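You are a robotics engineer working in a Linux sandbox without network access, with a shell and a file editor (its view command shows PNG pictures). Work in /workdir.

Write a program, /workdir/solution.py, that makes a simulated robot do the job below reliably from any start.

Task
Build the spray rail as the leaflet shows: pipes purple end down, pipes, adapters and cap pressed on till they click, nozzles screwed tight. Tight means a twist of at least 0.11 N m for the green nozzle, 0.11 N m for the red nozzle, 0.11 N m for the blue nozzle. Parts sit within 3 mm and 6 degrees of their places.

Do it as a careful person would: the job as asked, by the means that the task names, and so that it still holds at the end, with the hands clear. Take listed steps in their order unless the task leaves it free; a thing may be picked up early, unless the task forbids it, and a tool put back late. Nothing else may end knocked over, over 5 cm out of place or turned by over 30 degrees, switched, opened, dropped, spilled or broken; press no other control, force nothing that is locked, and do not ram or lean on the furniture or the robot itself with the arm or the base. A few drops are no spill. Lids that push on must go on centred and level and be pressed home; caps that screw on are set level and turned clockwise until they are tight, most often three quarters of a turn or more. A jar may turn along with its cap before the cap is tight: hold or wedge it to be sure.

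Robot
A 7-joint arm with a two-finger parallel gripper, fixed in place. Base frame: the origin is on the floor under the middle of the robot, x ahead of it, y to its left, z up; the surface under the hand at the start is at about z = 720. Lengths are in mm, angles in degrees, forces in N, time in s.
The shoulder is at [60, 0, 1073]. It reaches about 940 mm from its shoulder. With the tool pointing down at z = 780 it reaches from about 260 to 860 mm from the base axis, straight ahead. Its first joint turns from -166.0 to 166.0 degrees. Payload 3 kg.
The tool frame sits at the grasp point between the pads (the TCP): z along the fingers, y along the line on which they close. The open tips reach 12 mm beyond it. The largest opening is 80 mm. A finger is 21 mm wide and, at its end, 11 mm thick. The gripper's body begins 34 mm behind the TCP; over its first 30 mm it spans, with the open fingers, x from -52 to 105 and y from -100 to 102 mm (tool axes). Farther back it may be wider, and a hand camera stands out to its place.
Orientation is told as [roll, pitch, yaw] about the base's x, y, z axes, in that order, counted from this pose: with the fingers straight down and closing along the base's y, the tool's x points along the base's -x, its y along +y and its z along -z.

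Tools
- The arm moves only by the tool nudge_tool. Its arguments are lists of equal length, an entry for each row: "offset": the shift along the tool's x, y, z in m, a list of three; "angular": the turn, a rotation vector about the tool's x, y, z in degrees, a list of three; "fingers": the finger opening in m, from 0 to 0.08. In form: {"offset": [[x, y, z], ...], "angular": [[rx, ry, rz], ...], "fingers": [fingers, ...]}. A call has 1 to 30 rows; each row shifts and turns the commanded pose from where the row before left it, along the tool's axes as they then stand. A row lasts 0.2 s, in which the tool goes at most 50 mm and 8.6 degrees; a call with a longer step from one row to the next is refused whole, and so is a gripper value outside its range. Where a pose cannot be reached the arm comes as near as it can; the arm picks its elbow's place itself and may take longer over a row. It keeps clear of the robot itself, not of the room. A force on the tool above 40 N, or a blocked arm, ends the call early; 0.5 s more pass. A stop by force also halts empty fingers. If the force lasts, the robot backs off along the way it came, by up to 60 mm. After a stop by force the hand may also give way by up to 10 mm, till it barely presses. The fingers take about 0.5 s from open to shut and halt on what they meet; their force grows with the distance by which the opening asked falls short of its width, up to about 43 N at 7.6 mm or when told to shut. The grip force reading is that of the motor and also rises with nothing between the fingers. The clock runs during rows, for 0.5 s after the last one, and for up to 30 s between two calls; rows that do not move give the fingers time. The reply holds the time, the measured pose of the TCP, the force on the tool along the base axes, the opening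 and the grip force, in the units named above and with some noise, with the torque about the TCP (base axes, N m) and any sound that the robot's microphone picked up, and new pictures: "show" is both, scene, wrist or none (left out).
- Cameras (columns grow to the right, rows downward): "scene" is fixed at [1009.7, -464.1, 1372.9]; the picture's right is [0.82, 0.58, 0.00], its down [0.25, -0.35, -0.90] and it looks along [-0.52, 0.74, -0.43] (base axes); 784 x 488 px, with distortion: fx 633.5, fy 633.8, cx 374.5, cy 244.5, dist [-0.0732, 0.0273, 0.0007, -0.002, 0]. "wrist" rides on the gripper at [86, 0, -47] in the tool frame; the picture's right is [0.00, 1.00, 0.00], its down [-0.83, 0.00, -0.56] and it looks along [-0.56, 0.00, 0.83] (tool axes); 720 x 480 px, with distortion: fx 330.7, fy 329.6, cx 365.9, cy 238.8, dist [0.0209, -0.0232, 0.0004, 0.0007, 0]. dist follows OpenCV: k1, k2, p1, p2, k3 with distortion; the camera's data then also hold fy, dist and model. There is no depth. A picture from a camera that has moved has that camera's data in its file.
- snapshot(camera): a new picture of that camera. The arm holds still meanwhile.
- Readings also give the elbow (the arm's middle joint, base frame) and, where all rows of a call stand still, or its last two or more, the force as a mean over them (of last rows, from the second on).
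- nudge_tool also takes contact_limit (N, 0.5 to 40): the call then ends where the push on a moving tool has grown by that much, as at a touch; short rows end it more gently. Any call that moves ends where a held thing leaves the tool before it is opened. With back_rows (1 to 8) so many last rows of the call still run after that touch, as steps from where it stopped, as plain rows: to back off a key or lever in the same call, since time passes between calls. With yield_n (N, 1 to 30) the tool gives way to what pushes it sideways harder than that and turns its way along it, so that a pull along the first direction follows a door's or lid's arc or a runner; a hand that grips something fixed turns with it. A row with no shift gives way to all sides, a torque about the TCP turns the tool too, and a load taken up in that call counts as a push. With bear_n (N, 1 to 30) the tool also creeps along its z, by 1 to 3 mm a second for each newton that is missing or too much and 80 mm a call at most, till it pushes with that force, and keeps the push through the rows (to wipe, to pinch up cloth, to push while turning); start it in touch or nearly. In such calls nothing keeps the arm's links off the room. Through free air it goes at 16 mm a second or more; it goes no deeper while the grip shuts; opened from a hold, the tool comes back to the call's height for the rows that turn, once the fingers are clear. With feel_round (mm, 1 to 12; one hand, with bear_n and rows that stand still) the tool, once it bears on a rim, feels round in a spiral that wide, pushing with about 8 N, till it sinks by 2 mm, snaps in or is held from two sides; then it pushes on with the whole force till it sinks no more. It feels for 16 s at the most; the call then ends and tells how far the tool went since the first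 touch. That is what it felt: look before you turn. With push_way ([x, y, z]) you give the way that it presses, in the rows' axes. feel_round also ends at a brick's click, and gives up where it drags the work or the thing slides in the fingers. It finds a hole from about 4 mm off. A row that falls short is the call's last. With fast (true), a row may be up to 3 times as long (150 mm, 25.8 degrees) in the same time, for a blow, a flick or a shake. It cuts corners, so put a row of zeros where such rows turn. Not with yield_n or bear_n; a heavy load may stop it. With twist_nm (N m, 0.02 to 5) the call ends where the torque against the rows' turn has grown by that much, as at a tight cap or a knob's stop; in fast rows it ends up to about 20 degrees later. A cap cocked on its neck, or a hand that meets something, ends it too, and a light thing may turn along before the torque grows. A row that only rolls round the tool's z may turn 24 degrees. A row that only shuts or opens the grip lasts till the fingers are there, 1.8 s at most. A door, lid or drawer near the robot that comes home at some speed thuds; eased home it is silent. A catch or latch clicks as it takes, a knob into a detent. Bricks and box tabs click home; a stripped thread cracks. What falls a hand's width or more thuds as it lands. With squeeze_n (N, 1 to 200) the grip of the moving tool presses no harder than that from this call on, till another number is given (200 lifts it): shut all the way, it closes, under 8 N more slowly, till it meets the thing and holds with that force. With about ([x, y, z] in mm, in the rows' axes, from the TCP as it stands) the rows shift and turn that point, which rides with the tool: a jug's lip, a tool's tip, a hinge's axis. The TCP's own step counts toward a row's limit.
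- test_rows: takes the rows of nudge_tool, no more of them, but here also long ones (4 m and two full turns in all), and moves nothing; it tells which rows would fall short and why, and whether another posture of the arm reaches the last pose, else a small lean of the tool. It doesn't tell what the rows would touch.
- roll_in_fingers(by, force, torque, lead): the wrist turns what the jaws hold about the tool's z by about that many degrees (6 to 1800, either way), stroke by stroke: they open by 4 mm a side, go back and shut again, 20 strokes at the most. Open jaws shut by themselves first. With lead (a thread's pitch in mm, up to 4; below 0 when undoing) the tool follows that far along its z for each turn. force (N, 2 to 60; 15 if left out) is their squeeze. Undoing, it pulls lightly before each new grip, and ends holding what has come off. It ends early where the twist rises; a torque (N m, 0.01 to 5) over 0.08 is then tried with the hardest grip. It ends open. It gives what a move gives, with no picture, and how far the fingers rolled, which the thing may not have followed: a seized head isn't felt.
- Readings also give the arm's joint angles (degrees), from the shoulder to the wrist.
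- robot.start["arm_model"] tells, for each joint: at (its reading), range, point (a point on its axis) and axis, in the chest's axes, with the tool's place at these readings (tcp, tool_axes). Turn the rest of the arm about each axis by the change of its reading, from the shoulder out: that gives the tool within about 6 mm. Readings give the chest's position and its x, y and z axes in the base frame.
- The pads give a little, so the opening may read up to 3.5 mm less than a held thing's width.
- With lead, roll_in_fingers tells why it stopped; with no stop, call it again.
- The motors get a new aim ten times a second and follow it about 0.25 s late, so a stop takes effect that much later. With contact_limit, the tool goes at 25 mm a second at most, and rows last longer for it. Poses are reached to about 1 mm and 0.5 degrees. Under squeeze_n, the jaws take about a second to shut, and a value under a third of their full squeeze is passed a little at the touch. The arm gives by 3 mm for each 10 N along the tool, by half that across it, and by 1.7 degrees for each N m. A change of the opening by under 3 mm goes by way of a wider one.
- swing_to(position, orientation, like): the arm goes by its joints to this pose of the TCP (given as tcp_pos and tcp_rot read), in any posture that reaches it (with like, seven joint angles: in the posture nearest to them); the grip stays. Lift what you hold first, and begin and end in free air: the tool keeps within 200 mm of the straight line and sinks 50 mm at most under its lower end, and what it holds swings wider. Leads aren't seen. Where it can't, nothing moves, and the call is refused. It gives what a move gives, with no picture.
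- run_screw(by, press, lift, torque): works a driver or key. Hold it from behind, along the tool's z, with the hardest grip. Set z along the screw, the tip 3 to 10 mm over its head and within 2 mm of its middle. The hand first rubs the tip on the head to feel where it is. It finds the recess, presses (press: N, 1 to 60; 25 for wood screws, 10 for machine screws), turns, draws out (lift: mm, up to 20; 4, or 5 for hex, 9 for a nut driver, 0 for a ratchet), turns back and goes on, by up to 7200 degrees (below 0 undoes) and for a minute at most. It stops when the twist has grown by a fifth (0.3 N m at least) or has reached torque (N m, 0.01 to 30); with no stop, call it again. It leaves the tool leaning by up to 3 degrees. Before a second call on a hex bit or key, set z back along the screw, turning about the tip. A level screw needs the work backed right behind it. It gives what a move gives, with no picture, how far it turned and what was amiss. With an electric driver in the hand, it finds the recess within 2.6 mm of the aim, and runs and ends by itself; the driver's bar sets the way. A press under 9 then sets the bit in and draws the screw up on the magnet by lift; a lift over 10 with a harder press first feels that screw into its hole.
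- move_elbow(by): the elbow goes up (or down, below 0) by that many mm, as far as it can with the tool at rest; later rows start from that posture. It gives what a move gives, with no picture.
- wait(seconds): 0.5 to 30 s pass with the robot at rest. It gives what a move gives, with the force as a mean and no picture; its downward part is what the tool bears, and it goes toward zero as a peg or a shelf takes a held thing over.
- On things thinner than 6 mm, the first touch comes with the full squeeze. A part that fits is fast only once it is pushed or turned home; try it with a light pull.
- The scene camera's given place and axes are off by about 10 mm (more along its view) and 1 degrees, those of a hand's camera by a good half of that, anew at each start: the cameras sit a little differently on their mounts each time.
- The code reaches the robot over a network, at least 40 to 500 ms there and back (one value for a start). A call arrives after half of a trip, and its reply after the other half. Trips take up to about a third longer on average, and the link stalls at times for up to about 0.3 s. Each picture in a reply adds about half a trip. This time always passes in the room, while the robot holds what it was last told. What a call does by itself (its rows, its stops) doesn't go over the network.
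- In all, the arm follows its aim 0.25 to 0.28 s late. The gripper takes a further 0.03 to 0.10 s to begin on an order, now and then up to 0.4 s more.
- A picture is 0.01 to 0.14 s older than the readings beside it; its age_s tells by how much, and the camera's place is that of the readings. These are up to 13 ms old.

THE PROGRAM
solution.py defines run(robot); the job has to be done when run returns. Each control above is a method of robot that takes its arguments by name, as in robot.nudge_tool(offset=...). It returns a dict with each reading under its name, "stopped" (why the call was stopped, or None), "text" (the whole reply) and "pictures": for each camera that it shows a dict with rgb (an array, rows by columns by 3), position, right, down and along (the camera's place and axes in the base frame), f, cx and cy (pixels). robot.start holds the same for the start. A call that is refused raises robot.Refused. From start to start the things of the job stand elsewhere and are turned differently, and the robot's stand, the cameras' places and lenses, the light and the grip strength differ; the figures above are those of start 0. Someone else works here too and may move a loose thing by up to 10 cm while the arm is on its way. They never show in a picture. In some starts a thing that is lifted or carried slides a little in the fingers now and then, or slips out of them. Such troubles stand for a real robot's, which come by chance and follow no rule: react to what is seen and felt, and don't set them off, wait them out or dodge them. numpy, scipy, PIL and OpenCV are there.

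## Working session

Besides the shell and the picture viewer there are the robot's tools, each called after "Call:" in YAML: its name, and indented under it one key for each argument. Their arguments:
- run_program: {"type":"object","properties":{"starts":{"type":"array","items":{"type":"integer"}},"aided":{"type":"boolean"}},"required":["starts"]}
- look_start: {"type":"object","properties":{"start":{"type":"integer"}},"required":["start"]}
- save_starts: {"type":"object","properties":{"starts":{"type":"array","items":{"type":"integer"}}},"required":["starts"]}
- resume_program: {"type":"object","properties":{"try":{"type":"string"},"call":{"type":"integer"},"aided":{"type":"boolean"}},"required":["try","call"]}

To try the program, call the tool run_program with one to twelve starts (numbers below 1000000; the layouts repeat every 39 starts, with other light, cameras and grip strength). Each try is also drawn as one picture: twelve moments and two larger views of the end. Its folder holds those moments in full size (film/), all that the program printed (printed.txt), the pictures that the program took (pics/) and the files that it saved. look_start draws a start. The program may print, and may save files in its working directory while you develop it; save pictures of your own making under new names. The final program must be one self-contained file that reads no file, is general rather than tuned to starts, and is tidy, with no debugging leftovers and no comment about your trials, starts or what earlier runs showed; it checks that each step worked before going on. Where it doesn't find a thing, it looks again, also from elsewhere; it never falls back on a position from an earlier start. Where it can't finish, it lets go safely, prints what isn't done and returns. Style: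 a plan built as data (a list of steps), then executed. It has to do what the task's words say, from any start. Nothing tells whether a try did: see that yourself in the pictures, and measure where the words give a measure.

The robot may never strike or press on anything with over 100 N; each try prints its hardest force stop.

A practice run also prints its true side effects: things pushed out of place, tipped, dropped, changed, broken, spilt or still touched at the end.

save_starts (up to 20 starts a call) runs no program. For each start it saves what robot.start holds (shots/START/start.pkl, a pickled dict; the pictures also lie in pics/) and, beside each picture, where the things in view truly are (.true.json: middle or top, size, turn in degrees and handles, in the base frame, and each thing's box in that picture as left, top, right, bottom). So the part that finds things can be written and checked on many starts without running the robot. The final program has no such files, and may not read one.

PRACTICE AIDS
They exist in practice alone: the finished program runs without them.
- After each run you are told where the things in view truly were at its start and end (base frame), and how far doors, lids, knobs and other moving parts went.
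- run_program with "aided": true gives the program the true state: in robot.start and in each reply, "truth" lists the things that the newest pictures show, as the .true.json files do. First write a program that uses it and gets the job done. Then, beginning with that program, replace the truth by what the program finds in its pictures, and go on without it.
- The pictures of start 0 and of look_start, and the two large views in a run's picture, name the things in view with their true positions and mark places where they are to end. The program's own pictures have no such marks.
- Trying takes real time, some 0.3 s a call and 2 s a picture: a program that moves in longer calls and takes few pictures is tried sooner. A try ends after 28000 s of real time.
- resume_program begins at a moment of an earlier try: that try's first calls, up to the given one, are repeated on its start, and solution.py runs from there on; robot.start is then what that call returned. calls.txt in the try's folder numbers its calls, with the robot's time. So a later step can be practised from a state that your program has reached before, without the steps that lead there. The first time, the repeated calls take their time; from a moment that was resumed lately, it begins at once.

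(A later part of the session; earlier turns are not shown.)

```bash
cd /workdir; cat src/n_work.py
```

```text
# ---------------------------------------------------------------- fitting parts

# How far a part's foot goes below the top of the one under it, and how far the hand may lean to fit it.
SEAT_DEPTHS = {"pipe": 19.0, "adapter": 18.2, "cap": 18.5, "screen": 24.2, "nozzle": 12.0}
MOST_LEAN = {"pipe": 30, "adapter": 50, "cap": 50, "screen": 60, "nozzle": 50}
THREAD_LENGTH, THREAD_PITCH, FREE_TURN = 4.4, 1.5, 850.0
NOZZLE_GRIP = 13.2
SEATED_TWIST, LEAST_TWIST, AIMED_TWIST = 0.085, 0.13, 0.155
TIGHTENING_PUSH = 24.0


@dataclass(eq=False)
class Joint:
    """A part, the one that it goes on or into, and its pose when it is home."""
    part: Part
    mate: Part
    seat: Pose

    @property
    def depth(self):
        return SEAT_DEPTHS[self.part.shape.kind]

    @property
    def begun(self):
        """Whether the part already rests in or on its mate."""
        pose = self.part.pose
        return bool(pose) and pose.tilt < 10 and np.linalg.norm(pose.foot - self.seat.foot) < self.depth + 5


def upper_end(part):
    """The end of a fitted part that stays in sight."""
    return part.shape.above(part.shape.height - {"pipe": 28, "screen": 2}.get(part.shape.kind, 50))


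class Fitter:
    """Puts parts on the rail."""

    def __init__(self, arm, scene):
        self.arm, self.scene, self.hand = arm, scene, Hand(arm, scene)

    def is_shut_in_later(self, joint, joints):
        """Whether the parts that go on the rail before it would leave the hand too little room at a part."""
        part, earlier = joint.part, joints[:joints.index(joint)]
        built = [thing for other in earlier for thing in replace(other.part, pose=other.seat).obstacles()]
        if min([thing.distance(part.pose.foot + 70 * UP) for thing in built], default=999) > 280:
            return False
        fixed = self.scene.bench.obstacles
        return awkwardness(part, fixed + built) >= min(awkwardness(part, fixed) + 12, 150)

    def keep_in_reach(self, joint, joints):
        """Moves a part away from the rail now if it could not be taken there when its turn comes."""
        for _ in range(4):
            if not joint.part.pose or not self.is_shut_in_later(joint, joints) or self.hand.restage(joint.part):
                return
            self.hand.make_room(joint.part, joint.part.pose)

    def fit(self, joint, action):
        """Carries out a step's action, and presses again on whatever was heard to come apart under it."""
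        part = joint.part
        if not part.pose:
            self.scene.find(part, self.scene.bench.rail.middle)
        if not part.pose:
            raise Trouble("it is nowhere in view")
        if not part.fitted:
            getattr(self, action)(joint)
            part.pose, part.fitted = joint.seat, True
        if self.arm.came_apart:
            self.push_on_top(part, 28)

    def sight_mate(self, joint, view, pose):
        """Moves a joint's seat to where a picture shows the mate, with the part at a pose in front of it."""
        shape, mate = joint.part.shape, upper_end(joint.mate)
        matcher = Matcher([view], [cylinder(pose, shape.radius + 1, shape.height)])
        seen = matcher.fit(mate, joint.mate.pose, level_freedoms(2.5))
        if matcher.likeness(mate, seen) > LIKELY:
            joint.seat = Pose(at_height(seen.foot, joint.seat.foot[2]), UP)

    def depth_reached(self, joint):
        return joint.depth - joint.part.grip.from_tool(*self.arm.pose).foot[2] + joint.seat.foot[2]

    def offer(self, joint):
        """Fetches a part and sets it into its place with a light push. Gives the hand's stance."""
        arm, part, kind = self.arm, joint.part, joint.part.shape.kind
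        short_of_seat = {"screen": 8.0, "nozzle": THREAD_LENGTH}.get(kind, 0.0)
        stance = self.hand.fetch(part, Pose(joint.seat.at(short_of_seat), UP), MOST_LEAN[kind])
        view = self.hand.hover(part, Pose(joint.seat.at(joint.depth), UP), stance.axes)
        self.sight_mate(joint, view, part.grip.from_tool(*arm.pose))
        position, axes = realign(stance.axes, part.grip, joint.seat)
        arm.settle(position + (joint.depth + 5) * UP, axes)
        arm.sounds.clear()
        arm.bear(4 if kind == "screen" else 6, 10)
        if self.depth_reached(joint) < 3 and self.hand.holds(part):
            arm.bear(8, 3, feel_round=4)
        if not self.hand.holds(part):
            raise Trouble("it left the fingers")
        if self.depth_reached(joint) < 2.5:
            raise Trouble("it did not go in")
        return stance

    def regrip(self, joint):
        """Takes hold of a part that rests in its place. Gives the hand's stance."""
        part = joint.part
        carry = self.hand.plan(part, [joint.seat], 30)
        if not carry:
            raise Trouble("the hand has no room to take it again")
        self.arm.opening = carry.pick.opening
        self.scene.go_to(carry.pick.position + 40 * UP, carry.pick.axes)
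        self.hand.close_in(part, carry.pick.position, carry.pick.axes)
        self.arm.sounds.clear()
        return carry.pick

    def sight_part(self, joint):
        """Looks for a part in its place and notes its pose. Gives its height above the seat, or None."""
        part, shape, view = joint.part, upper_end(joint.part), self.scene.look()
        matcher = Matcher([view])
        pose = matcher.fit(shape, Pose(joint.seat.at(joint.depth / 2), UP), freedoms([(joint.depth / 2 + 4) * UP]))
        pose = matcher.fit(shape, pose, freedoms([2 * view.tool[1][:, 1], 2 * UP]))
        part.pose = pose if matcher.likeness(shape, pose) > LIKELY else None
        return pose.foot[2] - joint.seat.foot[2] if part.pose else None

    def confirm(self, joint, highest):
        height = self.sight_part(joint)
        if height is None:
            raise Trouble("it is not to be seen in its place")
        if height > highest:
            raise Trouble(f"it stands {height:.1f} mm too high")

    def resists_pull(self):
        arm, start = self.arm, self.arm.position
        arm.move(start + 8 * UP, step=1, contact_limit=5)
        resisted = bool(arm.stopped) and arm.position[2] < start[2] + 2.5
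        arm.bear(6, 10)
        arm.ramp_push(20)
        arm.ease_off()
        return resisted

    def press(self, joint):
        """Presses a pipe, an adapter or the cap on till it clicks. One that binds is let go, so that it can right itself."""
        arm = self.arm
        stance = self.regrip(joint) if joint.begun else self.offer(joint)
        for force in (13, 20, 26, 30):
            arm.bear(force, 6)
            if arm.heard("snap", "click"):
                break
        depth = self.depth_reached(joint)
        arm.ease_off()
        home = arm.heard("snap", "click") or (depth > joint.depth - 3 and self.resists_pull())
        if home or depth > 8:
            self.hand.let_go(joint.part, stance.opening)
            self.confirm(joint, 3 if home else joint.depth)
        if not home:
            raise Trouble("it did not click")

    def push_on_top(self, part, force):
        """Pushes on a part in its place with the shut fingers."""
        arm = self.arm
        arm.set_fingers(3)
        self.scene.go_to(part.top + 20 * UP, attitude(turning_range(part.top + 12 * UP, self.scene.obstacles(part), 3)[0] - 15))
        arm.bear(4, 10)
        arm.ramp_push(force)
        arm.ease_off()
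        arm.move_freely(arm.position + 55 * UP, step=12)
        arm.set_fingers(32)

    def drop(self, joint):
        """Lets a screen slide into its adapter; one that sticks is pushed down."""
        arm = self.arm
        if joint.begun:
            self.push_on_top(joint.part, 4)
        else:
            stance = self.offer(joint)
            arm.ease_off()
            self.hand.let_go(joint.part, stance.opening)
        self.confirm(joint, 4.5)

    def screw(self, joint):
        """Sets a nozzle on its thread, runs it down stroke by stroke and tightens it."""
        arm, part, resumed = self.arm, joint.part, joint.begun
        if not resumed:
            stance = self.offer(joint)
            arm.ease_off()
            self.hand.let_go(part, stance.opening)
            self.confirm(joint, joint.depth - 2)
        opening, place = WIDTHS["nozzle"] + 12, joint.seat.at(NOZZLE_GRIP)
        first, last = turning_range(place, self.scene.obstacles(part), opening)
        arm.opening = opening
        self.scene.go_to(place + 40 * UP, attitude(first))
        arm.settle(place + THREAD_LENGTH * UP, attitude(first), 1.5, contact_limit=4)
        turned, seated = 0.0, False
        while turned < 1800:
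            self.grip_nozzle(part, place + max(THREAD_LENGTH - THREAD_PITCH * turned / 360, 0) * UP, first)
            if seated:
                twist = self.tighten(first - last)
                if twist > LEAST_TWIST:
                    self.hand.let_go(part, opening)
                    self.push_on_top(part, 20)
                    return self.confirm(joint, 2.5)
                seated = twist > 0.05
            else:
                free = 0 if resumed else np.clip(FREE_TURN - turned, 0, first - last)
                seated = not (arm.roll(free, 15, bear_n=4, twist_nm=SEATED_TWIST)
                              and arm.roll(first - last - free, 6, bear_n=4, twist_nm=SEATED_TWIST))
            turned += max(first - arm.heading, 30)
            self.hand.open(part, opening)
            arm.roll(arm.heading - (first + last) / 2, 23)
            arm.raise_elbow()
            arm.roll(arm.heading - first, 23)
        raise Trouble("it keeps turning without getting tight")

    def grip_nozzle(self, part, position, heading):
        self.arm.settle(position, attitude(heading), 0.8)
        part.pose = Pose(position - NOZZLE_GRIP * UP, UP)
        self.hand.shut_on(part)

    def tighten(self, sweep):
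        """Turns the held nozzle in small steps, pressing so that the adapter stays put. Gives the twist that it took."""
        arm, twists = self.arm, []
        arm.bear(7, 5)
        arm.ramp_push(TIGHTENING_PUSH)
        start = arm.position[2]
        for _ in range(int(min(sweep, 60) / 3)):
            arm.roll(3, 1.5, bear_n=TIGHTENING_PUSH)
            twists.append(arm.twist)
            slipping = arm.position[2] < start - 3
            if slipping or (len(twists) >= 5 and np.mean(twists[-5:]) > AIMED_TWIST):
                break
        arm.ease_off()
        return np.mean(twists[-5:] if len(twists) < 14 else twists[-9:])

    def free_hand(self):
        """Puts down whatever the hand still holds, on a free place if it can, and rises. Gives where it let go."""
        arm, hand, load = self.arm, self.hand, self.scene.load
        if load and hand.holds(load):
            try:
                hand.lift()
                hand.put_aside(load)
                return arm.position
            except Trouble as trouble:
                print(f"{load.name}: {trouble}")
        if self.scene.load and hand.holds(load):
            arm.move(at_height(arm.position, TABLE_Z), step=5, contact_limit=3.5)
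        if load:
            load.grip = None
        place = arm.position
        arm.set_fingers(max(arm.opening, arm.gap + 12, 32))
        arm.move(*raised(*arm.pose, place[2] + 40), step=10)
        return place

    def recover(self, joint):
        """After a trouble: frees the hand, and finds out where the part is now."""
        load = self.scene.load
        near = self.free_hand()
        if not joint.part.pose and np.linalg.norm((near - joint.seat.foot)[:2]) < 60:
            self.sight_part(joint)
        for part in {joint.part, load} - {None}:
            if not part.pose:
                self.scene.find(part, near)

    def persist(self, work, joint, argument, attempts):
        """Tries some work on a joint till it goes through, recovering in between. Tells whether it did."""
        for attempt in range(attempts):
            try:
                if attempt:
                    self.recover(joint)
                work(joint, argument)
                return True
            except Trouble as trouble:
                print(f"{joint.part.name}: {trouble}")
        self.free_hand()
        return False


# ---------------------------------------------------------------- the plan

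@dataclass(frozen=True)
class Step:
    """What to do with a part, and at which socket, counted from the inlet."""
    action: str
    part: str
    socket: int


PLAN = [
    Step("press", "short riser", 1), Step("press", "long riser", 0),
    Step("press", "stub pipe", 3), Step("press", "medium riser", 2),
    Step("press", "purple adapter", 1), Step("press", "black adapter", 0), Step("press", "grey adapter", 2),
    Step("drop", "first screen", 0), Step("drop", "second screen", 1), Step("drop", "third screen", 2),
    Step("screw", "red nozzle", 1), Step("screw", "blue nozzle", 2), Step("screw", "green nozzle", 0),
    Step("press", "flush cap", 3),
]
ATTEMPTS = 8


def kit():
    """The parts by name. Of the two charcoal adapters, the darker is listed first."""
    charcoal = adapter("charcoal")
    parts = [Part(name, pipe(length), "purple")
             for name, length in (("long riser", 125), ("medium riser", 100), ("short riser", 75), ("stub pipe", 52))]
    parts += [Part("purple adapter", adapter("purple"), "purple"), Part("black adapter", charcoal, "charcoal"),
              Part("grey adapter", charcoal, "charcoal"), Part("flush cap", CAP, "white")]
    parts += [Part(f"{paint} nozzle", nozzle(paint), paint) for paint in ("red", "green", "blue")]
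    parts += [Part(f"{number} screen", SCREEN, "yellow") for number in ("first", "second", "third")]
    return {part.name: part for part in parts}


def joints_of(plan, parts, bench):
    """For each step, the joint that it makes. A nozzle's seat is counted from the screen, but it goes on the adapter."""
    tops = [Part("socket", SOCKET, "white", Pose(at_height(floor, SOCKET_RIM_Z - SOCKET.height), UP))
            for floor in bench.sockets]
    heights, joints = [SOCKET_RIM_Z] * len(tops), []
    for step in plan:
        part = parts[step.part]
        seat = Pose(at_height(bench.sockets[step.socket], heights[step.socket] - SEAT_DEPTHS[part.shape.kind]), UP)
        joints.append(Joint(part, tops[step.socket], seat))
        heights[step.socket] = seat.foot[2] + part.shape.height
        if part.shape.kind != "screen":
            tops[step.socket] = part
    return joints


def execute(plan, parts, scene):
    fitter, joints = Fitter(scene.arm, scene), joints_of(plan, parts, scene.bench)
    for joint in joints:
        fitter.persist(fitter.keep_in_reach, joint, joints, 3)
    for step, joint in zip(plan, joints):
        if not fitter.persist(fitter.fit, joint, step.action, ATTEMPTS):
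            raise Trouble(f"the {step.part} could not be fitted")


def run(robot):
    arm, parts = Arm(robot), kit()
    scene = Scene(arm, list(parts.values()))
    try:
        scene.survey()
        execute(PLAN, parts, scene)
    except Trouble as trouble:
        print(f"Stopped: {trouble}")
    arm.set_fingers(max(arm.opening, 40))
    arm.move(*raised(*arm.pose, 1050), step=20)
    left = [step.part for step in PLAN if not parts[step.part].fitted]
    print(f"Not done: {', '.join(left)}" if left else "The spray rail is built.")
```

```bash
cd /workdir; cat src/a_base.py src/b_view.py src/c_rail.py src/d_calib.py
```

```text
"""Builds the spray rail: pipes, adapters, screens, nozzles and cap, in the order of the leaflet.

Lengths are in mm, angles in degrees, forces in N. Every part is a solid of revolution; its pose is
the middle of its lower end (its foot) and the direction of its axis.
"""
import copy
from dataclasses import dataclass, replace

import cv2
import numpy as np
from scipy.optimize import least_squares
from scipy.spatial.transform import Rotation

UP = np.array([0.0, 0.0, 1.0])
TOOL_DOWN = np.diag([-1.0, 1.0, -1.0])
SHOULDER = np.array([60.0, 0.0, 1073.0])
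TABLE_Z = 720.0


class Trouble(Exception):
    """A step did not work out; the text says what was seen or felt."""


# ---------------------------------------------------------------- geometry

def unit(v):
    return v / np.maximum(np.linalg.norm(v, axis=-1, keepdims=True), 1e-9)


def turn(vector):
    return Rotation.from_rotvec(vector, degrees=True).as_matrix()


def turn_vector(matrix):
    return Rotation.from_matrix(matrix).as_rotvec(degrees=True)


def level(angle):
    """The horizontal unit vector at this angle from the base's x."""
    return np.array([np.cos(np.radians(angle)), np.sin(np.radians(angle)), 0.0])


def bearing(v):
    return np.degrees(np.arctan2(v[1], v[0]))


def angle_between(a, b):
    return np.degrees(np.arctan2(np.linalg.norm(np.cross(a, b)), a @ b))


def shortest_turn(a, b):
    """The rotation vector that takes direction a to direction b."""
    return unit(np.cross(a, b)) * angle_between(a, b)


def at_height(point, z):
    return np.array([point[0], point[1], z], float)


def attitude(heading, pitch=0.0):
    """Tool axes: the hand's camera looks towards the heading; a positive pitch lifts the camera."""
    return turn(heading * UP) @ turn([0.0, pitch, 0.0]) @ TOOL_DOWN


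def lean_of(axes):
    return np.degrees(np.arccos(np.clip(-axes[2, 2], -1, 1)))


def heading_and_lean(position, axes):
    """Splits tool axes into a heading, unwrapped to suit the last joint, and a lean from the vertical."""
    lean = shortest_turn(-UP, axes[:, 2])
    heading = turn_vector(turn(-lean) @ axes @ TOOL_DOWN)[2]
    outward = bearing(position - SHOULDER)
    return outward + (heading - outward + 135) % 360 - 135, lean


def forearm_slant(length):
    """The angle by which the forearm points below the line from the shoulder to a wrist this far away."""
    return np.degrees(np.arccos(min((length ** 2 + 393 ** 2 - 327 ** 2) / (2 * length * 393), 1))) + 12


def wrist_bend(flange, along):
    """How far the hand stays bent down from the forearm, less what a lean to the side needs. Below 0 the wrist flips."""
    outward = unit(flange * [1, 1, 0])
    lean = np.arctan2(along @ outward, -along[2])
    out, up = flange @ outward - 88 * np.cos(lean), flange[2] - 88 * np.sin(lean)
    sideways = np.arcsin(min(abs(along[0] * outward[1] - along[1] * outward[0]), 1))
    return np.degrees(np.arctan2(out, -up) - lean - 0.25 * sideways) - forearm_slant(np.hypot(out, up)) + 4


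def reach_margin(position, axes):
    """How far (mm, or degrees for the joints of the wrist) a pose is inside what the arm can do."""
    flange = position - 207 * axes[:, 2] - SHOULDER
    along = flange @ axes[:, 2]
    across = np.linalg.norm(flange - along * axes[:, 2])
    stretch = np.hypot(along, across - 88)
    heading = heading_and_lean(position, axes)[0] - bearing(position - SHOULDER)
    inner = min(np.linalg.norm(flange[:2]), np.linalg.norm((position - SHOULDER)[:2])) - 240
    bend = max(wrist_bend(flange, axes[:, 2]), 8 - lean_of(axes))
    return min(711 - stretch, inner, heading + 105, 195 - heading, 4 * bend)


# ---------------------------------------------------------------- pictures

CAMERA_MOUNT = np.array([85.8, 0.0, -47.5])
CAMERA_SLANT = 34.2


class View:
    """A picture with its camera. tool is the hand's pose and gap its opening, for a wrist picture."""

    def __init__(self, picture, tool=None, gap=80.0):
        self.rgb = picture["rgb"]
        self.position = np.array(picture["position"], float)
        left, _, right = np.linalg.svd(np.array([picture["right"], picture["down"], picture["along"]]).T)
        self.axes = left @ right
        self.lens = np.array([[picture["f"], 0, picture["cx"]],
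                              [0, picture.get("fy", picture["f"]), picture["cy"]], [0, 0, 1.0]])
        self.distortion = np.array(picture.get("dist", np.zeros(5)), float)
        self.tool, self.gap = tool, gap
        self.usable = np.ones(self.rgb.shape[:2], np.uint8)
        if tool is not None:
            self.mask_fingers(14)
        smooth = cv2.GaussianBlur(self.rgb.astype(np.float32), (0, 0), 0.7)
        logs = np.log(smooth + 10)
        typical = np.median(logs[self.usable > 0], 0)
        self.colours, self.cast = logs - typical, typical - typical.mean()
        self.glare = np.clip((smooth.max(-1) - 225) / 20, 0, 1)
        self.edges = edge_tensor(smooth)

    def correct(self, mount_error, cast):
        """Allows for the camera's colour cast and the error of its mount (a shift and a turn in its own axes)."""
        self.colours, self.cast = self.colours + (self.cast - cast), cast
        self.position = self.position + self.axes @ mount_error[:3]
        self.axes = self.axes @ turn(mount_error[3:])
        self.mask_fingers(4)
        return self

    def mask_fingers(self, margin):
        self.usable[:] = 1
        position, axes = self.tool
        for side in (-1, 1):
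            for block in FINGER_BLOCKS:
                corners = block_points(block, 100) + [0, self.gap / 2, 0]
                self.hide(position + (corners * [1, side, 1]) @ axes.T, margin)

    def hide(self, corners, margin):
        """Leaves out the part of the picture that a convex thing with these corners covers."""
        outline = cv2.convexHull(self.project(corners, limit=False).clip(-5000, 5000).round().astype(np.int32))
        cv2.fillConvexPoly(self.usable, outline, 0)
        cv2.polylines(self.usable, [outline], True, 0, 2 * margin + 1)

    def project(self, points, limit=True):
        """Pixels of base-frame points; with limit, those far outside the lens's field get a far-off pixel."""
        local = (np.asarray(points, float) - self.position) @ self.axes
        depth = np.maximum(local[..., 2], 1e-3)
        x, y = local[..., 0] / depth, local[..., 1] / depth
        r2 = np.minimum(x * x + y * y, 2.2)
        k1, k2, p1, p2, k3 = self.distortion
        gain = 1 + r2 * (k1 + r2 * (k2 + r2 * k3))
        u = x * gain + 2 * p1 * x * y + p2 * (r2 + 2 * x * x)
        v = y * gain + p1 * (r2 + 2 * y * y) + 2 * p2 * x * y
        pixels = np.stack([u, v], -1) * np.diag(self.lens)[:2] + self.lens[:2, 2]
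        if limit:
            pixels[r2 >= 2.2] = -1000
        return pixels

    def rays(self, pixels):
        """Sight lines in the camera's axes, at depth 1."""
        flat = cv2.undistortPoints(np.asarray(pixels, float).reshape(-1, 1, 2), self.lens, self.distortion)
        return np.c_[flat.reshape(-1, 2), np.ones(len(flat))]

    def on_level(self, pixels, z):
        rays = self.rays(pixels) @ self.axes.T
        return self.position + rays * (z - self.position[2]) / np.minimum(rays[:, 2:], -1e-3)

    def sample(self, image, pixels):
        grid = pixels.astype(np.float32).reshape(-1, pixels.shape[-2], 2)
        values = cv2.remap(image, grid, None, cv2.INTER_LINEAR, borderMode=cv2.BORDER_REPLICATE)
        return values.reshape(pixels.shape[:-1] + image.shape[2:])

    def shows(self, pixels):
        rows, columns = self.usable.shape
        x, y = pixels[..., 0].round().astype(int), pixels[..., 1].round().astype(int)
        inside = (x > 1) & (x < columns - 2) & (y > 1) & (y < rows - 2)
        return inside & (self.usable[y.clip(0, rows - 1), x.clip(0, columns - 1)] > 0)


def edge_tensor(image):
    """The colour gradient's products (xx, xy, yy), scaled so that a clear edge peaks near 1."""
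    light = cv2.GaussianBlur(image, (0, 0), 3) + 25
    across, down = (cv2.Sobel(image, -1, *order) / (8 * light) for order in ((1, 0), (0, 1)))
    tensor = np.stack([across * across, across * down, down * down], -1).mean(2)
    peak = cv2.dilate(np.sqrt(tensor[..., 0] + tensor[..., 2]), np.ones((5, 5)))
    return tensor / (peak[..., None] + 0.02) ** 2


def camera_pose(position, heading, tilt):
    """The tool pose that puts the hand's camera at a position, looking tilt degrees up from straight down."""
    axes = attitude(heading, CAMERA_SLANT - tilt)
    return position - axes @ CAMERA_MOUNT, axes


# A block is (x from, x to, y from, y to, z from, z to) in tool axes; a finger's y counts from its pad.
FINGER_BLOCKS = [(-10.5, 10.5, 0, 12, -9, 12), (-10.5, 10.5, 8, 19, -17, -7), (-10.5, 10.5, 12, 27, -36, -16)]


def block_points(block, spacing):
    """Points on the faces of a block, at most this far apart."""
    low, high = np.reshape(block, (3, 2)).T
    ticks = [np.linspace(a, b, int(np.ceil((b - a) / spacing)) + 1) for a, b in zip(low, high)]
    points = np.stack(np.meshgrid(*ticks), -1).reshape(-1, 3)
    return points[((points == low) | (points == high)).any(1)]


# ---------------------------------------------------------------- finding the rail

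SOCKET_OFFSETS = (-135.0, -45.0, 45.0, 135.0)
SOCKET_RIM_Z, SOCKET_FLOOR_Z, RAIL_BOARD_Z = 797.0, 778.0, 738.0


@dataclass
class Frame:
    """A place and a direction on the table. For the rail, u runs from the inlet and v away from its label."""
    middle: np.ndarray
    angle: float

    def point(self, u, v, z=TABLE_Z):
        u, v, z = (np.asarray(c, float)[..., None] for c in (u, v, z))
        return at_height(self.middle, 0) + u * level(self.angle) + v * level(self.angle + 90) + z * UP

    def local(self, points):
        offset = np.asarray(points) - self.middle
        return offset @ level(self.angle), offset @ level(self.angle + 90)

    @property
    def axes(self):
        return turn(self.angle * UP)

    def grid(self, u_range, v_range, step, z):
        return self.point(*np.meshgrid(np.arange(*u_range, step), np.arange(*v_range, step)), z)


def woodiness(colours):
    """1 for the colour of wood or brass, 0 for grey."""
    red, green, blue = np.moveaxis(colours, -1, 0)
    return np.clip((red - blue - 0.2) / 0.2, 0, 1) * np.clip((green - blue - 0.05) / 0.1, 0, 1)


def seen_as(views, points, measure):
    """The mean of a measure of colour at some points, over the views that show them."""
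    total, count = 0, 1e-3
    for view in views:
        pixels = view.project(points)
        shown = view.shows(pixels)
        total, count = total + measure(view.sample(view.colours, pixels)) * shown, count + shown
    return total / count


def mouthness(colours, step):
    """How much each place of a map with cells of this size looks like a socket's light rim round its dark mouth."""
    radius = np.hypot(*np.mgrid[-7:8, -7:8]) * step
    rim, hole = np.exp(-((radius - 15.2) / 2) ** 2), 1.0 * (radius < 10)
    contrast = cv2.filter2D(colours.mean(-1), -1, rim / rim.sum() - hole / hole.sum())
    return cv2.dilate(contrast.clip(-0.2, 0.6) / 0.6, np.ones((2, 2)))


def find_rail(views):
    """The best place for four mouths in a row over a wooden board, and a score from 0 to 1."""
    step, extent = 3.0, (-1000, 1000)
    plane = Frame(np.zeros(3), 0.0)
    mouth = seen_as(views, plane.grid(extent, extent, step, SOCKET_RIM_Z), lambda colours: mouthness(colours, step))
    wood = cv2.blur(seen_as(views, plane.grid(extent, extent, step, RAIL_BOARD_Z), woodiness), (3, 3))
    rows, columns = np.nonzero(mouth > 0.3)
    first = plane.point(extent[0] + step * columns, extent[0] + step * rows)

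    def values(image, points):
        cells = ((points[..., :2] - extent[0]) / step).round().astype(int).clip(0, len(image) - 1)
        return image[cells[..., 1], cells[..., 0]]

    best = (0.0, None)
    for angle in np.arange(-180, 180, 1.0):
        row = Frame(np.zeros(3), angle)
        middles = first - row.point(SOCKET_OFFSETS[1], 0, 0)
        distance = middles @ level(angle + 90)
        middles = middles[(distance > 300) & (np.linalg.norm(middles[:, :2], axis=1) < 950), None]
        if len(middles):
            mouths = values(mouth, middles + row.point(SOCKET_OFFSETS, 0, 0))
            strips = [values(wood, middles + row.point(np.arange(-180, 181, 30), v, 0)).mean(1) for v in (-34, 34)]
            scores = 0.3 * mouths.mean(1) + 0.3 * mouths.min(1) + 0.4 * np.maximum(*strips)
            if scores.max() > best[0]:
                best = (scores.max(), Frame(middles[scores.argmax(), 0], angle))
    return best


# ---------------------------------------------------------------- the hand camera's mount

def features(view):
    """Sight lines, descriptions and sizes of the corners and spots in a picture."""
    grey = cv2.cvtColor(view.rgb, cv2.COLOR_RGB2GRAY)
    finder = cv2.SIFT_create(1500, contrastThreshold=0.015, enable_precise_upscale=True)
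    spots, looks = finder.detectAndCompute(grey, view.usable)
    if len(spots) < 2:
        raise Trouble("the hand's camera shows nothing")
    return (view.rays([spot.pt for spot in spots]), np.sqrt(looks / looks.sum(1, keepdims=True)),
            np.array([spot.size for spot in spots]))


class Matches:
    """Spots that show in two pictures each."""

    def __init__(self, views):
        found = [features(view) for view in views]
        pairs = []
        for i, j in zip(*np.triu_indices(len(views), 1)):
            if np.linalg.norm(views[i].position - views[j].position) > 40:
                likeness = found[i][1] @ found[j][1].T
                other, (second, best) = likeness.argmax(1), np.sort(likeness, 1)[:, -2:].T
                mutual = likeness.argmax(0)[other] == np.arange(len(other))
                for k in np.nonzero(mutual & (1 - best < 0.7 * (1 - second)))[0]:
                    pairs.append([i, j, *found[i][0][k], *found[j][0][other[k]], found[i][2][k]])
        if len(pairs) < 100:
            raise Trouble("the pictures have too little in common to calibrate the camera")
        pairs = np.array(pairs)
        self.index = pairs[:, :2].astype(int).T
        self.rays = np.stack([pairs[:, 2:5], pairs[:, 5:8]])
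        self.weight = views[0].lens[0, 0] / np.hypot(1, pairs[:, 8] / 6)
        self.axes = np.array([view.axes for view in views])
        self.positions = np.array([view.position for view in views])

    def sight_lines(self, mount_error):
        axes = (self.axes @ turn(mount_error[3:]))[self.index]
        origins = (self.positions + self.axes @ mount_error[:3])[self.index]
        return origins, np.einsum("snij,snj->sni", axes, self.rays), axes

    def misses(self, mount_error):
        """By how many pixels each pair of sight lines fails to meet."""
        origins, rays, axes = self.sight_lines(mount_error)
        normals = np.cross(origins[1] - origins[0], rays[::-1])
        slopes = np.einsum("snij,sni->snj", axes, normals)[..., :2]
        return self.weight * (rays[0] * normals[0]).sum(1) / np.sqrt((slopes ** 2).sum((0, 2)) + 1e-9)

    def mount_error(self):
        error = np.zeros(6)
        for tolerance in (4, 1.5, 0.5, 0.3):
            error = least_squares(self.misses, error, loss="cauchy", f_scale=tolerance).x
        return error

    def points(self, mount_error):
        """Where the sight lines meet, for the pairs that agree."""
        origins, rays, _ = self.sight_lines(mount_error)
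        rays = unit(rays)
        normal = np.cross(rays[0], rays[1])
        spread = (normal ** 2).sum(1)
        depth = (np.cross(origins[1] - origins[0], rays[1]) * normal).sum(1) / np.maximum(spread, 1e-9)
        good = (np.abs(self.misses(mount_error)) < 0.7) & (spread > 0.03) & (depth > 100)
        return (origins[0] + depth[:, None] * rays[0])[good]
```

```bash
cd /workdir; cat src/e_shape.py src/f_fit.py src/g_bench.py
```

```text
# ---------------------------------------------------------------- the parts' shapes

class Shape:
    """A solid of revolution. Its section is a ring of (radius, height, paint of the face that begins there).

    taper is the slope of its axis when it lies on its side.
    """

    def __init__(self, kind, section, taper=0.0):
        self.kind, self.taper = kind, taper
        self.corners = np.array([corner[:2] for corner in section], float)
        self.paints = [corner[2] for corner in section]
        self.radius, self.height = self.corners.max(0)
        solid = np.zeros((5 * int(self.height + 4), 5 * int(self.radius + 3)), np.uint8)
        cv2.fillPoly(solid, [(5 * (self.corners + [0, 2])).round().astype(np.int32)], 1)
        self.solid = cv2.erode(solid, np.ones((3, 3), np.uint8))
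        self.faces = list(zip(self.corners, np.roll(self.corners, -1, 0), self.paints))
        self.lowest = -1.0
        angles, samples = np.linspace(0, 2 * np.pi, 14, endpoint=False), []
        for number, (start, end, paint) in enumerate(self.faces):
            normals = revolve(unit(end - start)[::-1] * [1, -1], angles)
            shares = np.linspace(0, 1, int(min(np.linalg.norm(end - start) / 5, 5)) + 3)[1:-1] if paint else []
            samples += [np.c_[revolve(start + s * (end - start), angles), normals, 0 * angles + number] for s in shares]
        samples = np.vstack(samples)
        self.surface, self.normals, self.face_numbers = samples[:, :3], samples[:, 3:6], samples[:, 6].astype(int)

    def above(self, height):
        """The same shape, hidden up to this height."""
        shape = copy.copy(self)
        shape.lowest = height
        return shape

    def in_sight(self, points, eye):
        """Which of its own points the solid does not hide from the eye."""
        steps = np.geomspace(0.8, np.hypot(self.height, 2 * self.radius), 34)[:, None, None]
        along = points + steps * unit(eye - points)
        rows = (5 * (along[..., 2] + 2)).round().astype(int).clip(0, self.solid.shape[0] - 1)
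        columns = (5 * np.hypot(along[..., 0], along[..., 1])).round().astype(int).clip(0, self.solid.shape[1] - 1)
        return ~self.solid[rows, columns].any(0) & (points[:, 2] > self.lowest)

    def outline(self, eye):
        """Points and directions of the rims and flanks seen from an eye in the shape's own x-z plane."""
        points, directions = [], []
        for start, end, _ in self.faces:
            if start[0] > 0:
                angles = np.linspace(0, 2 * np.pi, int(12 + 1.6 * start[0]), endpoint=False)
                points.append(revolve(start, angles))
                directions.append(revolve([1, 0], angles + np.pi / 2))
            widening, rise = end - start
            if rise > 0:
                grazing = (start[0] + widening / rise * (eye[2] - start[1])) / max(eye[0], 1e-3)
                shares = np.linspace(0, 1, int(min(rise / 2.5, 14)) + 3)[1:-1, None]
                for angle in (np.arccos(grazing), -np.arccos(grazing)) if abs(grazing) < 1 else ():
                    points.append(revolve(start + shares * (end - start), angle))
                    directions.append(revolve(unit(end - start) + 0 * shares, angle))
        points, directions = np.vstack(points), np.vstack(directions)
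        seen = self.in_sight(points, eye)
        return points[seen], directions[seen]

    def patches(self, eye):
        """Points on the painted faces that turn towards the eye, with the numbers of these faces."""
        seen = (self.normals * unit(eye - self.surface)).sum(1) > 0.15
        seen[seen] = self.in_sight(self.surface[seen], eye)
        return self.surface[seen], self.face_numbers[seen]


def revolve(corners, angles):
    radius, height, angles = np.broadcast_arrays(*np.moveaxis(np.asarray(corners, float), -1, 0), angles)
    return np.stack([radius * np.cos(angles), radius * np.sin(angles), height], -1)


def pipe(length):
    return Shape("pipe", [(10.2, 0, None), (13.35, 0, "purple"), (13.35, 24, "white"), (13.35, length, "white"),
                          (10.2, length, "hollow")])


def adapter(paint):
    return Shape("adapter", [(13.4, 0, paint), (15.5, 0, paint), (15.5, 22.6, paint), (7.6, 25.6, paint),
                             (8.7, 42, None), (5.8, 42, "dark"), (5.8, 19, None), (13.4, 19, None)])


def nozzle(paint):
    return Shape("nozzle", [(9.3, 0, paint), (11.7, 0, paint), (11.7, 17.2, paint), (3.6, 17.2, None),
                            (3.6, 20.2, None), (8.8, 20.2, paint), (8.8, 23.4, paint), (2, 23.4, None),
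                            (0, 23.4, None), (0, 12, None), (9.3, 12, None)])


SCREEN = Shape("screen", [(0, 0, "yellow"), (5.1, 0, "yellow"), (5.9, 24, "yellow"), (7.8, 24, "yellow"),
                          (7.8, 26, "yellow"), (4.2, 26, "dark"), (4.2, 2, "dark"), (0, 2, None)], taper=0.11)
CAP = Shape("cap", [(13.4, 0, "white"), (16.5, 0, "pale"), (16.5, 25.1, "white"), (15, 26.7, "white"),
                    (0, 26.7, None), (0, 19, None), (13.4, 19, None)])
SOCKET = Shape("socket", [(13.4, 0, None), (16.7, 0, None), (16.7, 4, "white"), (13.4, 4, "hollow")])


@dataclass
class Pose:
    foot: np.ndarray
    axis: np.ndarray

    def at(self, height):
        return self.foot + height * self.axis

    def in_tool(self, position, axes):
        return Pose((self.foot - position) @ axes, self.axis @ axes)

    def from_tool(self, position, axes):
        return Pose(position + axes @ self.foot, axes @ self.axis)

    @property
    def tilt(self):
        return angle_between(self.axis, UP)

    def facing(self, eye):
        """Axes of the shape whose x-z plane holds the eye, and the eye in these axes."""
        side = unit(np.cross(self.axis, eye - self.foot + 1e-3))
        axes = np.c_[np.cross(side, self.axis), side, self.axis]
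        return axes, (eye - self.foot) @ axes
# ---------------------------------------------------------------- matching shapes to pictures

HUES = {"red": (-4, 16), "green": (-140, 18), "blue": (124, 18), "purple": (57, 16), "yellow": (-80, 9)}
SHADES = {"white": (-0.15, 9), "pale": (-0.5, 9), "charcoal": (-9, 0.0), "hollow": (-9, -0.2), "dark": (-9, -0.6)}


def paint_match(colours, paint, glare=0.0):
    """From 0 to 1, how well colours (logarithms, relative to the table) suit a paint. Glare bleaches a hue."""
    red, green, blue = np.moveaxis(colours, -1, 0)
    chroma = (red - green) + 1j * (blue - green)
    if paint in HUES:
        hue, tolerance = HUES[paint]
        miss = np.angle(chroma * np.exp(-1j * np.radians(hue)), deg=True) / (tolerance + 15 * glare)
        return np.clip((abs(chroma) - 0.08 + 0.06 * glare) / (0.15 - 0.1 * glare), 0, 1) / (1 + miss ** 4)
    low, high = SHADES[paint]
    light = (red + green + blue) / 3
    shade = np.clip(0.5 + np.minimum(light - low, high - light) / 0.3, 0, 1)
    return shade if paint in ("dark", "hollow") else shade * np.clip((0.2 - abs(chroma)) / 0.1, 0, 1)


class Sighting:
    """What a shape at a pose would show in one view."""

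    def __init__(self, view, shape, pose, blockers):
        self.view, self.shape, self.pose = view, shape, pose
        self.middle = pose.at(shape.height / 2)
        sight = self.middle + np.linspace(0, 1, 25)[:, None] * (view.position - self.middle)
        self.blockers = [thing for thing in blockers if thing.distance(sight).min() < shape.height / 2 + shape.radius]
        self.axes, self.eye = pose.facing(view.position)
        local, directions = shape.outline(self.eye)
        points = pose.foot + local @ self.axes.T
        pixels, shown = self.locate(points)
        x, y = unit(view.project(points + 0.3 * directions @ self.axes.T) - pixels)[shown].T
        self.points, self.crossing = points[shown], np.c_[y * y, -2 * x * y, x * x]
        self.at_end = np.abs(local[shown, 2] - shape.height * (self.eye[2] > 0)) < 4
        self.share = shown.sum() / max(len(shown), 1)
        self.scale = view.lens[0, 0] / np.linalg.norm(view.position - self.middle)

    def locate(self, points):
        """The pixels of some points, and which of them the view shows with nothing in the way."""
        pixels = self.view.project(points)
        shown = self.view.shows(pixels)
        sight = points + np.geomspace(3, 200, 22)[:, None, None] * unit(self.view.position - points)
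        for thing in self.blockers:
            shown[shown] = thing.distance(sight[:, shown]).min(0) > 0
        return pixels, shown

    def moved(self, moves):
        """The edge points after each of these moves (a shift, and a small turn about the middle)."""
        return self.points + moves[:, None, :3] + np.cross(np.radians(moves[:, None, 3:]), self.points - self.middle)

    def edge_strengths(self, moves):
        tensor = self.view.sample(self.view.edges, self.view.project(self.moved(moves)))
        across = np.maximum((tensor * self.crossing).sum(-1), 0)
        along = np.maximum(tensor[..., 0] + tensor[..., 2] - across, 0)
        return np.maximum(np.sqrt(across) - np.sqrt(along), 0)

    def edge_match(self):
        """How well the edges are met; the near end and the rest both have to be."""
        strengths = self.edge_strengths(np.zeros((1, 6)))[0]
        groups = [strengths[group].mean() for group in (self.at_end, ~self.at_end) if group.sum() > 5]
        return np.exp(np.mean(np.log(np.add(groups, 0.01)))) if groups else 0.0

    def colours(self):
        """The colours seen on the shape, the glare there, and on which of its faces."""
        points, faces = self.shape.patches(self.eye)
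        pixels, shown = self.locate(self.pose.foot + points @ self.axes.T)
        if not shown.any():
            return np.zeros((0, 3)), np.zeros(0), faces[shown]
        return self.view.sample(self.view.colours, pixels[shown]), self.view.sample(self.view.glare, pixels[shown]), faces[shown]

    def is_sunlit(self):
        around = self.pose.foot + revolve([[[self.shape.radius + 6, 0]], [[self.shape.radius - 2, self.shape.height]]],
                                          np.linspace(0, 2 * np.pi, 16, endpoint=False)) @ self.axes.T
        return self.view.sample(self.view.glare, self.view.project(around)).mean(1).max() > 0.25

    def colour_match(self):
        """How well all faces show their paints; in a patch of sunlight they may all be lighter."""
        colours, glare, faces = self.colours()
        numbers, counts = np.unique(faces, return_counts=True)
        best = 0.0
        for light, trust in [(0.0, 1.0), (0.7, 0.85)][:1 + self.is_sunlit()] if len(faces) else ():
            matches = [paint_match(colours[faces == face] - light, self.shape.paints[face], glare[faces == face]).mean()
                       for face in numbers]
            best = max(best, trust * np.exp(np.average(np.log(np.add(matches, 0.02)), weights=np.minimum(counts, 12))))
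        return best


class Matcher:
    """Compares shapes with some views, in which known things may stand in the way."""

    def __init__(self, views, blockers=(), least_share=0.25):
        self.views, self.blockers, self.least_share = views, blockers, least_share

    def sightings(self, shape, pose, most=6):
        """Sightings in the few views that show most of the shape and are nearest."""
        axis = pose.at(np.linspace(0, shape.height, 4)[:, None])
        seen = [Sighting(view, shape, pose, self.blockers) for view in self.views if view.shows(view.project(axis)).any()]
        seen = [sighting for sighting in seen if sighting.share > self.least_share and len(sighting.points) > 8]
        return sorted(seen, key=lambda sighting: -sighting.share ** 2 * sighting.scale)[:most]

    def likeness(self, shape, pose):
        """From 0 to 1, how well the views that show most of it bear out a shape at a pose."""
        seen = self.sightings(shape, pose)
        if not seen:
            return 0.0
        most = max(sighting.share for sighting in seen)
        scores = sorted(s.edge_match() * s.colour_match() for s in seen if s.share > most - 0.1)
        return np.sqrt(most) * np.mean(scores[int(0.35 * len(scores)):])

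    def fit(self, shape, pose, ways, rounds=3):
        """Slides and turns a pose along the given freedoms until its edges lie on those of the pictures."""
        seen, move = self.sightings(shape, pose), np.zeros(6)
        for index in range(rounds if seen else 0):
            if index == 2:
                seen, move = self.sightings(shape, pose) or seen, np.zeros(6)
            best = seen[0]
            pixels = best.scale * np.linalg.norm(best.moved(ways) - best.points, axis=-1).mean(1)
            steps = np.ceil(np.maximum(pixels / 2.5, 1 + (len(ways) < 4)))
            while np.prod(2 * steps + 1) * len(seen) > 10000:
                steps[steps.argmax()] -= 1
            ticks = [np.linspace(-1, 1, 2 * int(count) + 1) for count in steps]
            moves = move + np.stack(np.meshgrid(*ticks), -1).reshape(-1, len(ways)) @ ways
            move = moves[np.argmax(sum(s.share ** 2 * s.scale * s.edge_strengths(moves).mean(1) for s in seen))]
            axis = turn(move[3:]) @ best.pose.axis
            pose = Pose(best.middle + move[:3] - shape.height / 2 * axis, axis)
            ways = ways * 0.7 / steps[:, None]
        return pose


def freedoms(shifts=(), turns=(), lever=np.zeros(3)):
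    """The ways a pose may be wrong, each as far as it is to be searched. lever leads from the pivot to the middle."""
    turning = [[*np.cross(np.radians(vector), lever), *vector] for vector in turns]
    return np.array([[*shift, 0, 0, 0] for shift in shifts] + turning, float)


def level_freedoms(size):
    return freedoms(size * np.eye(3)[:2])


# ---------------------------------------------------------------- what stands fixed on the bench

LEAFLET_WIDTH, LEAFLET_TOP_Z, LEAFLET_SLANT = 420.0, 985.0, 27.0


def measure_rail(views, rough):
    """The rail's frame from its four sockets, which may lie one place to either side of the rough frame's."""
    matcher, rims, scores = Matcher(views), [], []
    for u in np.arange(-225, 226, 90):
        pose = matcher.fit(SOCKET, Pose(rough.point(u, 0, SOCKET_RIM_Z - SOCKET.height), UP), level_freedoms(16))
        rims.append(pose.foot)
        scores.append(matcher.likeness(SOCKET, pose))
    first = np.argmax([min(scores[i:i + 4]) for i in range(3)])
    rims = np.array(rims[first:first + 4])
    rail = Frame(rims.mean(0), bearing(np.array(SOCKET_OFFSETS) @ rims))
    if min(scores[first:first + 4]) < 0.15 or np.abs(rail.point(SOCKET_OFFSETS, 0) - rims)[:, :2].max() > 2.5:
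        raise Trouble("the rail's four sockets are not in view")
    return rail


def tableness(colours):
    red, green, blue = np.moveaxis(colours, -1, 0)
    return (np.hypot(red - green, blue - green) < 0.055) & (green > -0.5) | (green > 0.4)


def socket_places(views, rail):
    """The middles of the sockets' floors, counted from the brass inlet."""
    brass = [seen_as(views, rail.point(side * np.arange(178, 200, 3), 0, 765), woodiness).mean() for side in (-1, 1)]
    return rail.point(SOCKET_OFFSETS if brass[0] > brass[1] else SOCKET_OFFSETS[::-1], 0, SOCKET_FLOOR_Z)


@dataclass
class Obstacle:
    """A box of these half sizes whose x-y section is grown by a radius; so also a cylinder along its z."""
    middle: np.ndarray
    axes: np.ndarray
    half: tuple
    radius: float = 0.0
    firm: bool = False

    @property
    def top(self):
        return self.middle[2] + np.abs(self.axes[2]) @ self.half + self.radius * np.hypot(*self.axes[2, :2])

    def distance(self, points):
        beyond = np.abs((points - self.middle) @ self.axes) - self.half
        x, y, z = beyond[..., 0], beyond[..., 1], beyond[..., 2]
        side = np.hypot(np.maximum(x, 0), np.maximum(y, 0)) + np.minimum(np.maximum(x, y), 0) - self.radius
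        return np.hypot(np.maximum(side, 0), np.maximum(z, 0)) + np.minimum(np.maximum(side, z), 0)


def slab(frame, half_u, half_v, top, u=0.0, v=0.0):
    return Obstacle(frame.point(u, v, top - 500), frame.axes, (half_u, half_v, 500))


def cylinder(pose, radius, height):
    return Obstacle(pose.at(height / 2), turn(shortest_turn(UP, pose.axis + 1e-6)), (0, 0, height / 2), radius)


def best_run(values):
    """The first and last index of the stretch with the greatest sum."""
    sums = np.r_[0, np.cumsum(values)]
    last = np.argmax(sums - np.minimum.accumulate(sums))
    return np.array([np.argmin(sums[:last + 1]), last])


def find_leaflet(points, rail):
    """The slanted sheet behind the rail, from the points that were seen above the table."""
    u, v = rail.local(points)
    points = points[(points[:, 2] > TABLE_Z + 15) & (v > 70) & (v < 400) & (np.abs(u) < 400)]
    best = []
    for yaw in np.arange(-25, 25.1, 0.5):
        axes = turn((rail.angle + yaw) * UP) @ turn([-LEAFLET_SLANT, 0, 0])
        depth = points @ axes[:, 1]
        close = np.abs(depth - depth[:, None]) < 3
        if len(points) and close.sum(1).max() > len(best):
            best, best_axes = points[close[close.sum(1).argmax()]], axes
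    if len(best) < 15:
        raise Trouble("the leaflet is not in view")
    across = np.sort(best @ best_axes[:, 0])[[0, -1]]
    middle = best_axes @ [across.mean(), np.median(best @ best_axes[:, 1]) + 60, best.mean(0) @ best_axes[:, 2]]
    middle = middle + best_axes[:, 2] * (LEAFLET_TOP_Z - 60 * np.sin(np.radians(LEAFLET_SLANT)) - middle[2]) / best_axes[2, 2]
    half_width = max(LEAFLET_WIDTH - np.ptp(across) / 2, np.ptp(across) / 2)
    return Obstacle(middle - 200 * best_axes[:, 2], best_axes, (half_width, 60, 200))


def find_boards(views, rail, limits):
    """The loose wooden boards: their flat tops, and the rows of pegs or cups on them."""
    step = 2.0
    grid = rail.grid(*limits, step, TABLE_Z + 9)
    u, v = rail.local(grid)
    wood = (seen_as(views, grid, woodiness) > 0.5) & ((np.abs(u) > 198) | (np.abs(v) > 60))
    wood = cv2.morphologyEx(wood.astype(np.uint8), cv2.MORPH_CLOSE, np.ones((3, 3)))
    count, labels = cv2.connectedComponents(cv2.morphologyEx(wood, cv2.MORPH_OPEN, np.ones((4, 4))))
    flats, rows = [], []
    for label in range(1, count):
        middle, sides, angle = cv2.minAreaRect(grid[labels == label][:, :2].astype(np.float32))
        if max(sides) > 110 and min(sides) < 80:
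            frame = Frame(at_height(middle, 0), angle + 90 * (sides[1] > sides[0]))
            half, top, peg_top = (max(sides) / 2 + 2, 730, 747) if max(sides) > 185 else (max(sides) / 2 + 2, 728, 738)
            flats.append(slab(frame, half, min(sides) / 2 + 1, top))
            rows.append(slab(frame, half - 16, 11, peg_top))
    return flats, rows


class Bench:
    """The rail, the table's extent and everything on it that is no part of the job."""

    def __init__(self, views, rough_rail, points):
        self.rail = rail = measure_rail(views, rough_rail)
        self.sockets = socket_places(views, rail)
        table = seen_as(views, rail.grid((-800, 800), (-480, 600), 4, TABLE_Z), tableness) - 0.5
        first, last = best_run(table[50:140].mean(0))
        self.limits = (4.0 * np.array([first, last]) - 800, 4.0 * best_run(table[:, first:last].mean(1)) - 480)
        (left, right), (_, back) = self.limits
        flats, pegs = find_boards(views, rail, self.limits)
        self.flats = flats + [slab(rail, 190, 42, RAIL_BOARD_Z)]
        self.walls = [slab(rail, 200, 900, 1400, u=left - 200), slab(rail, 200, 900, 1400, u=right + 300),
                      slab(rail, 900, 200, 1400, v=back + 200), find_leaflet(points, rail)]
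        downstream = unit(self.sockets[3] - self.sockets[0])
        self.manifold = [cylinder(Pose(at_height(self.sockets[0] - 72 * downstream, 761), downstream), 19, 388)]
        self.manifold += [cylinder(Pose(floor, UP), 17, SOCKET_RIM_Z - SOCKET_FLOOR_Z) for floor in self.sockets]
        self.manifold = [replace(piece, firm=True) for piece in self.manifold]
        self.rail_body = self.manifold + self.flats[-1:]
        clamps = [slab(rail, 10, 34, 744, u=u) for u in (-90, 90)]
        table_top = slab(rail, 2000, 2000, TABLE_Z)
        self.obstacles = self.flats + pegs + self.walls + self.manifold + clamps + [table_top]

    def floors_near(self, point):
        """The heights that a thing seen near this point may rest on."""
        distances = [flat.distance(at_height(point, TABLE_Z - 100)) for flat in self.flats]
        tops = [flat.top for flat, distance in zip(self.flats, distances) if distance < 10]
        return tops + [TABLE_Z] * bool(min(distances) > -8)
```

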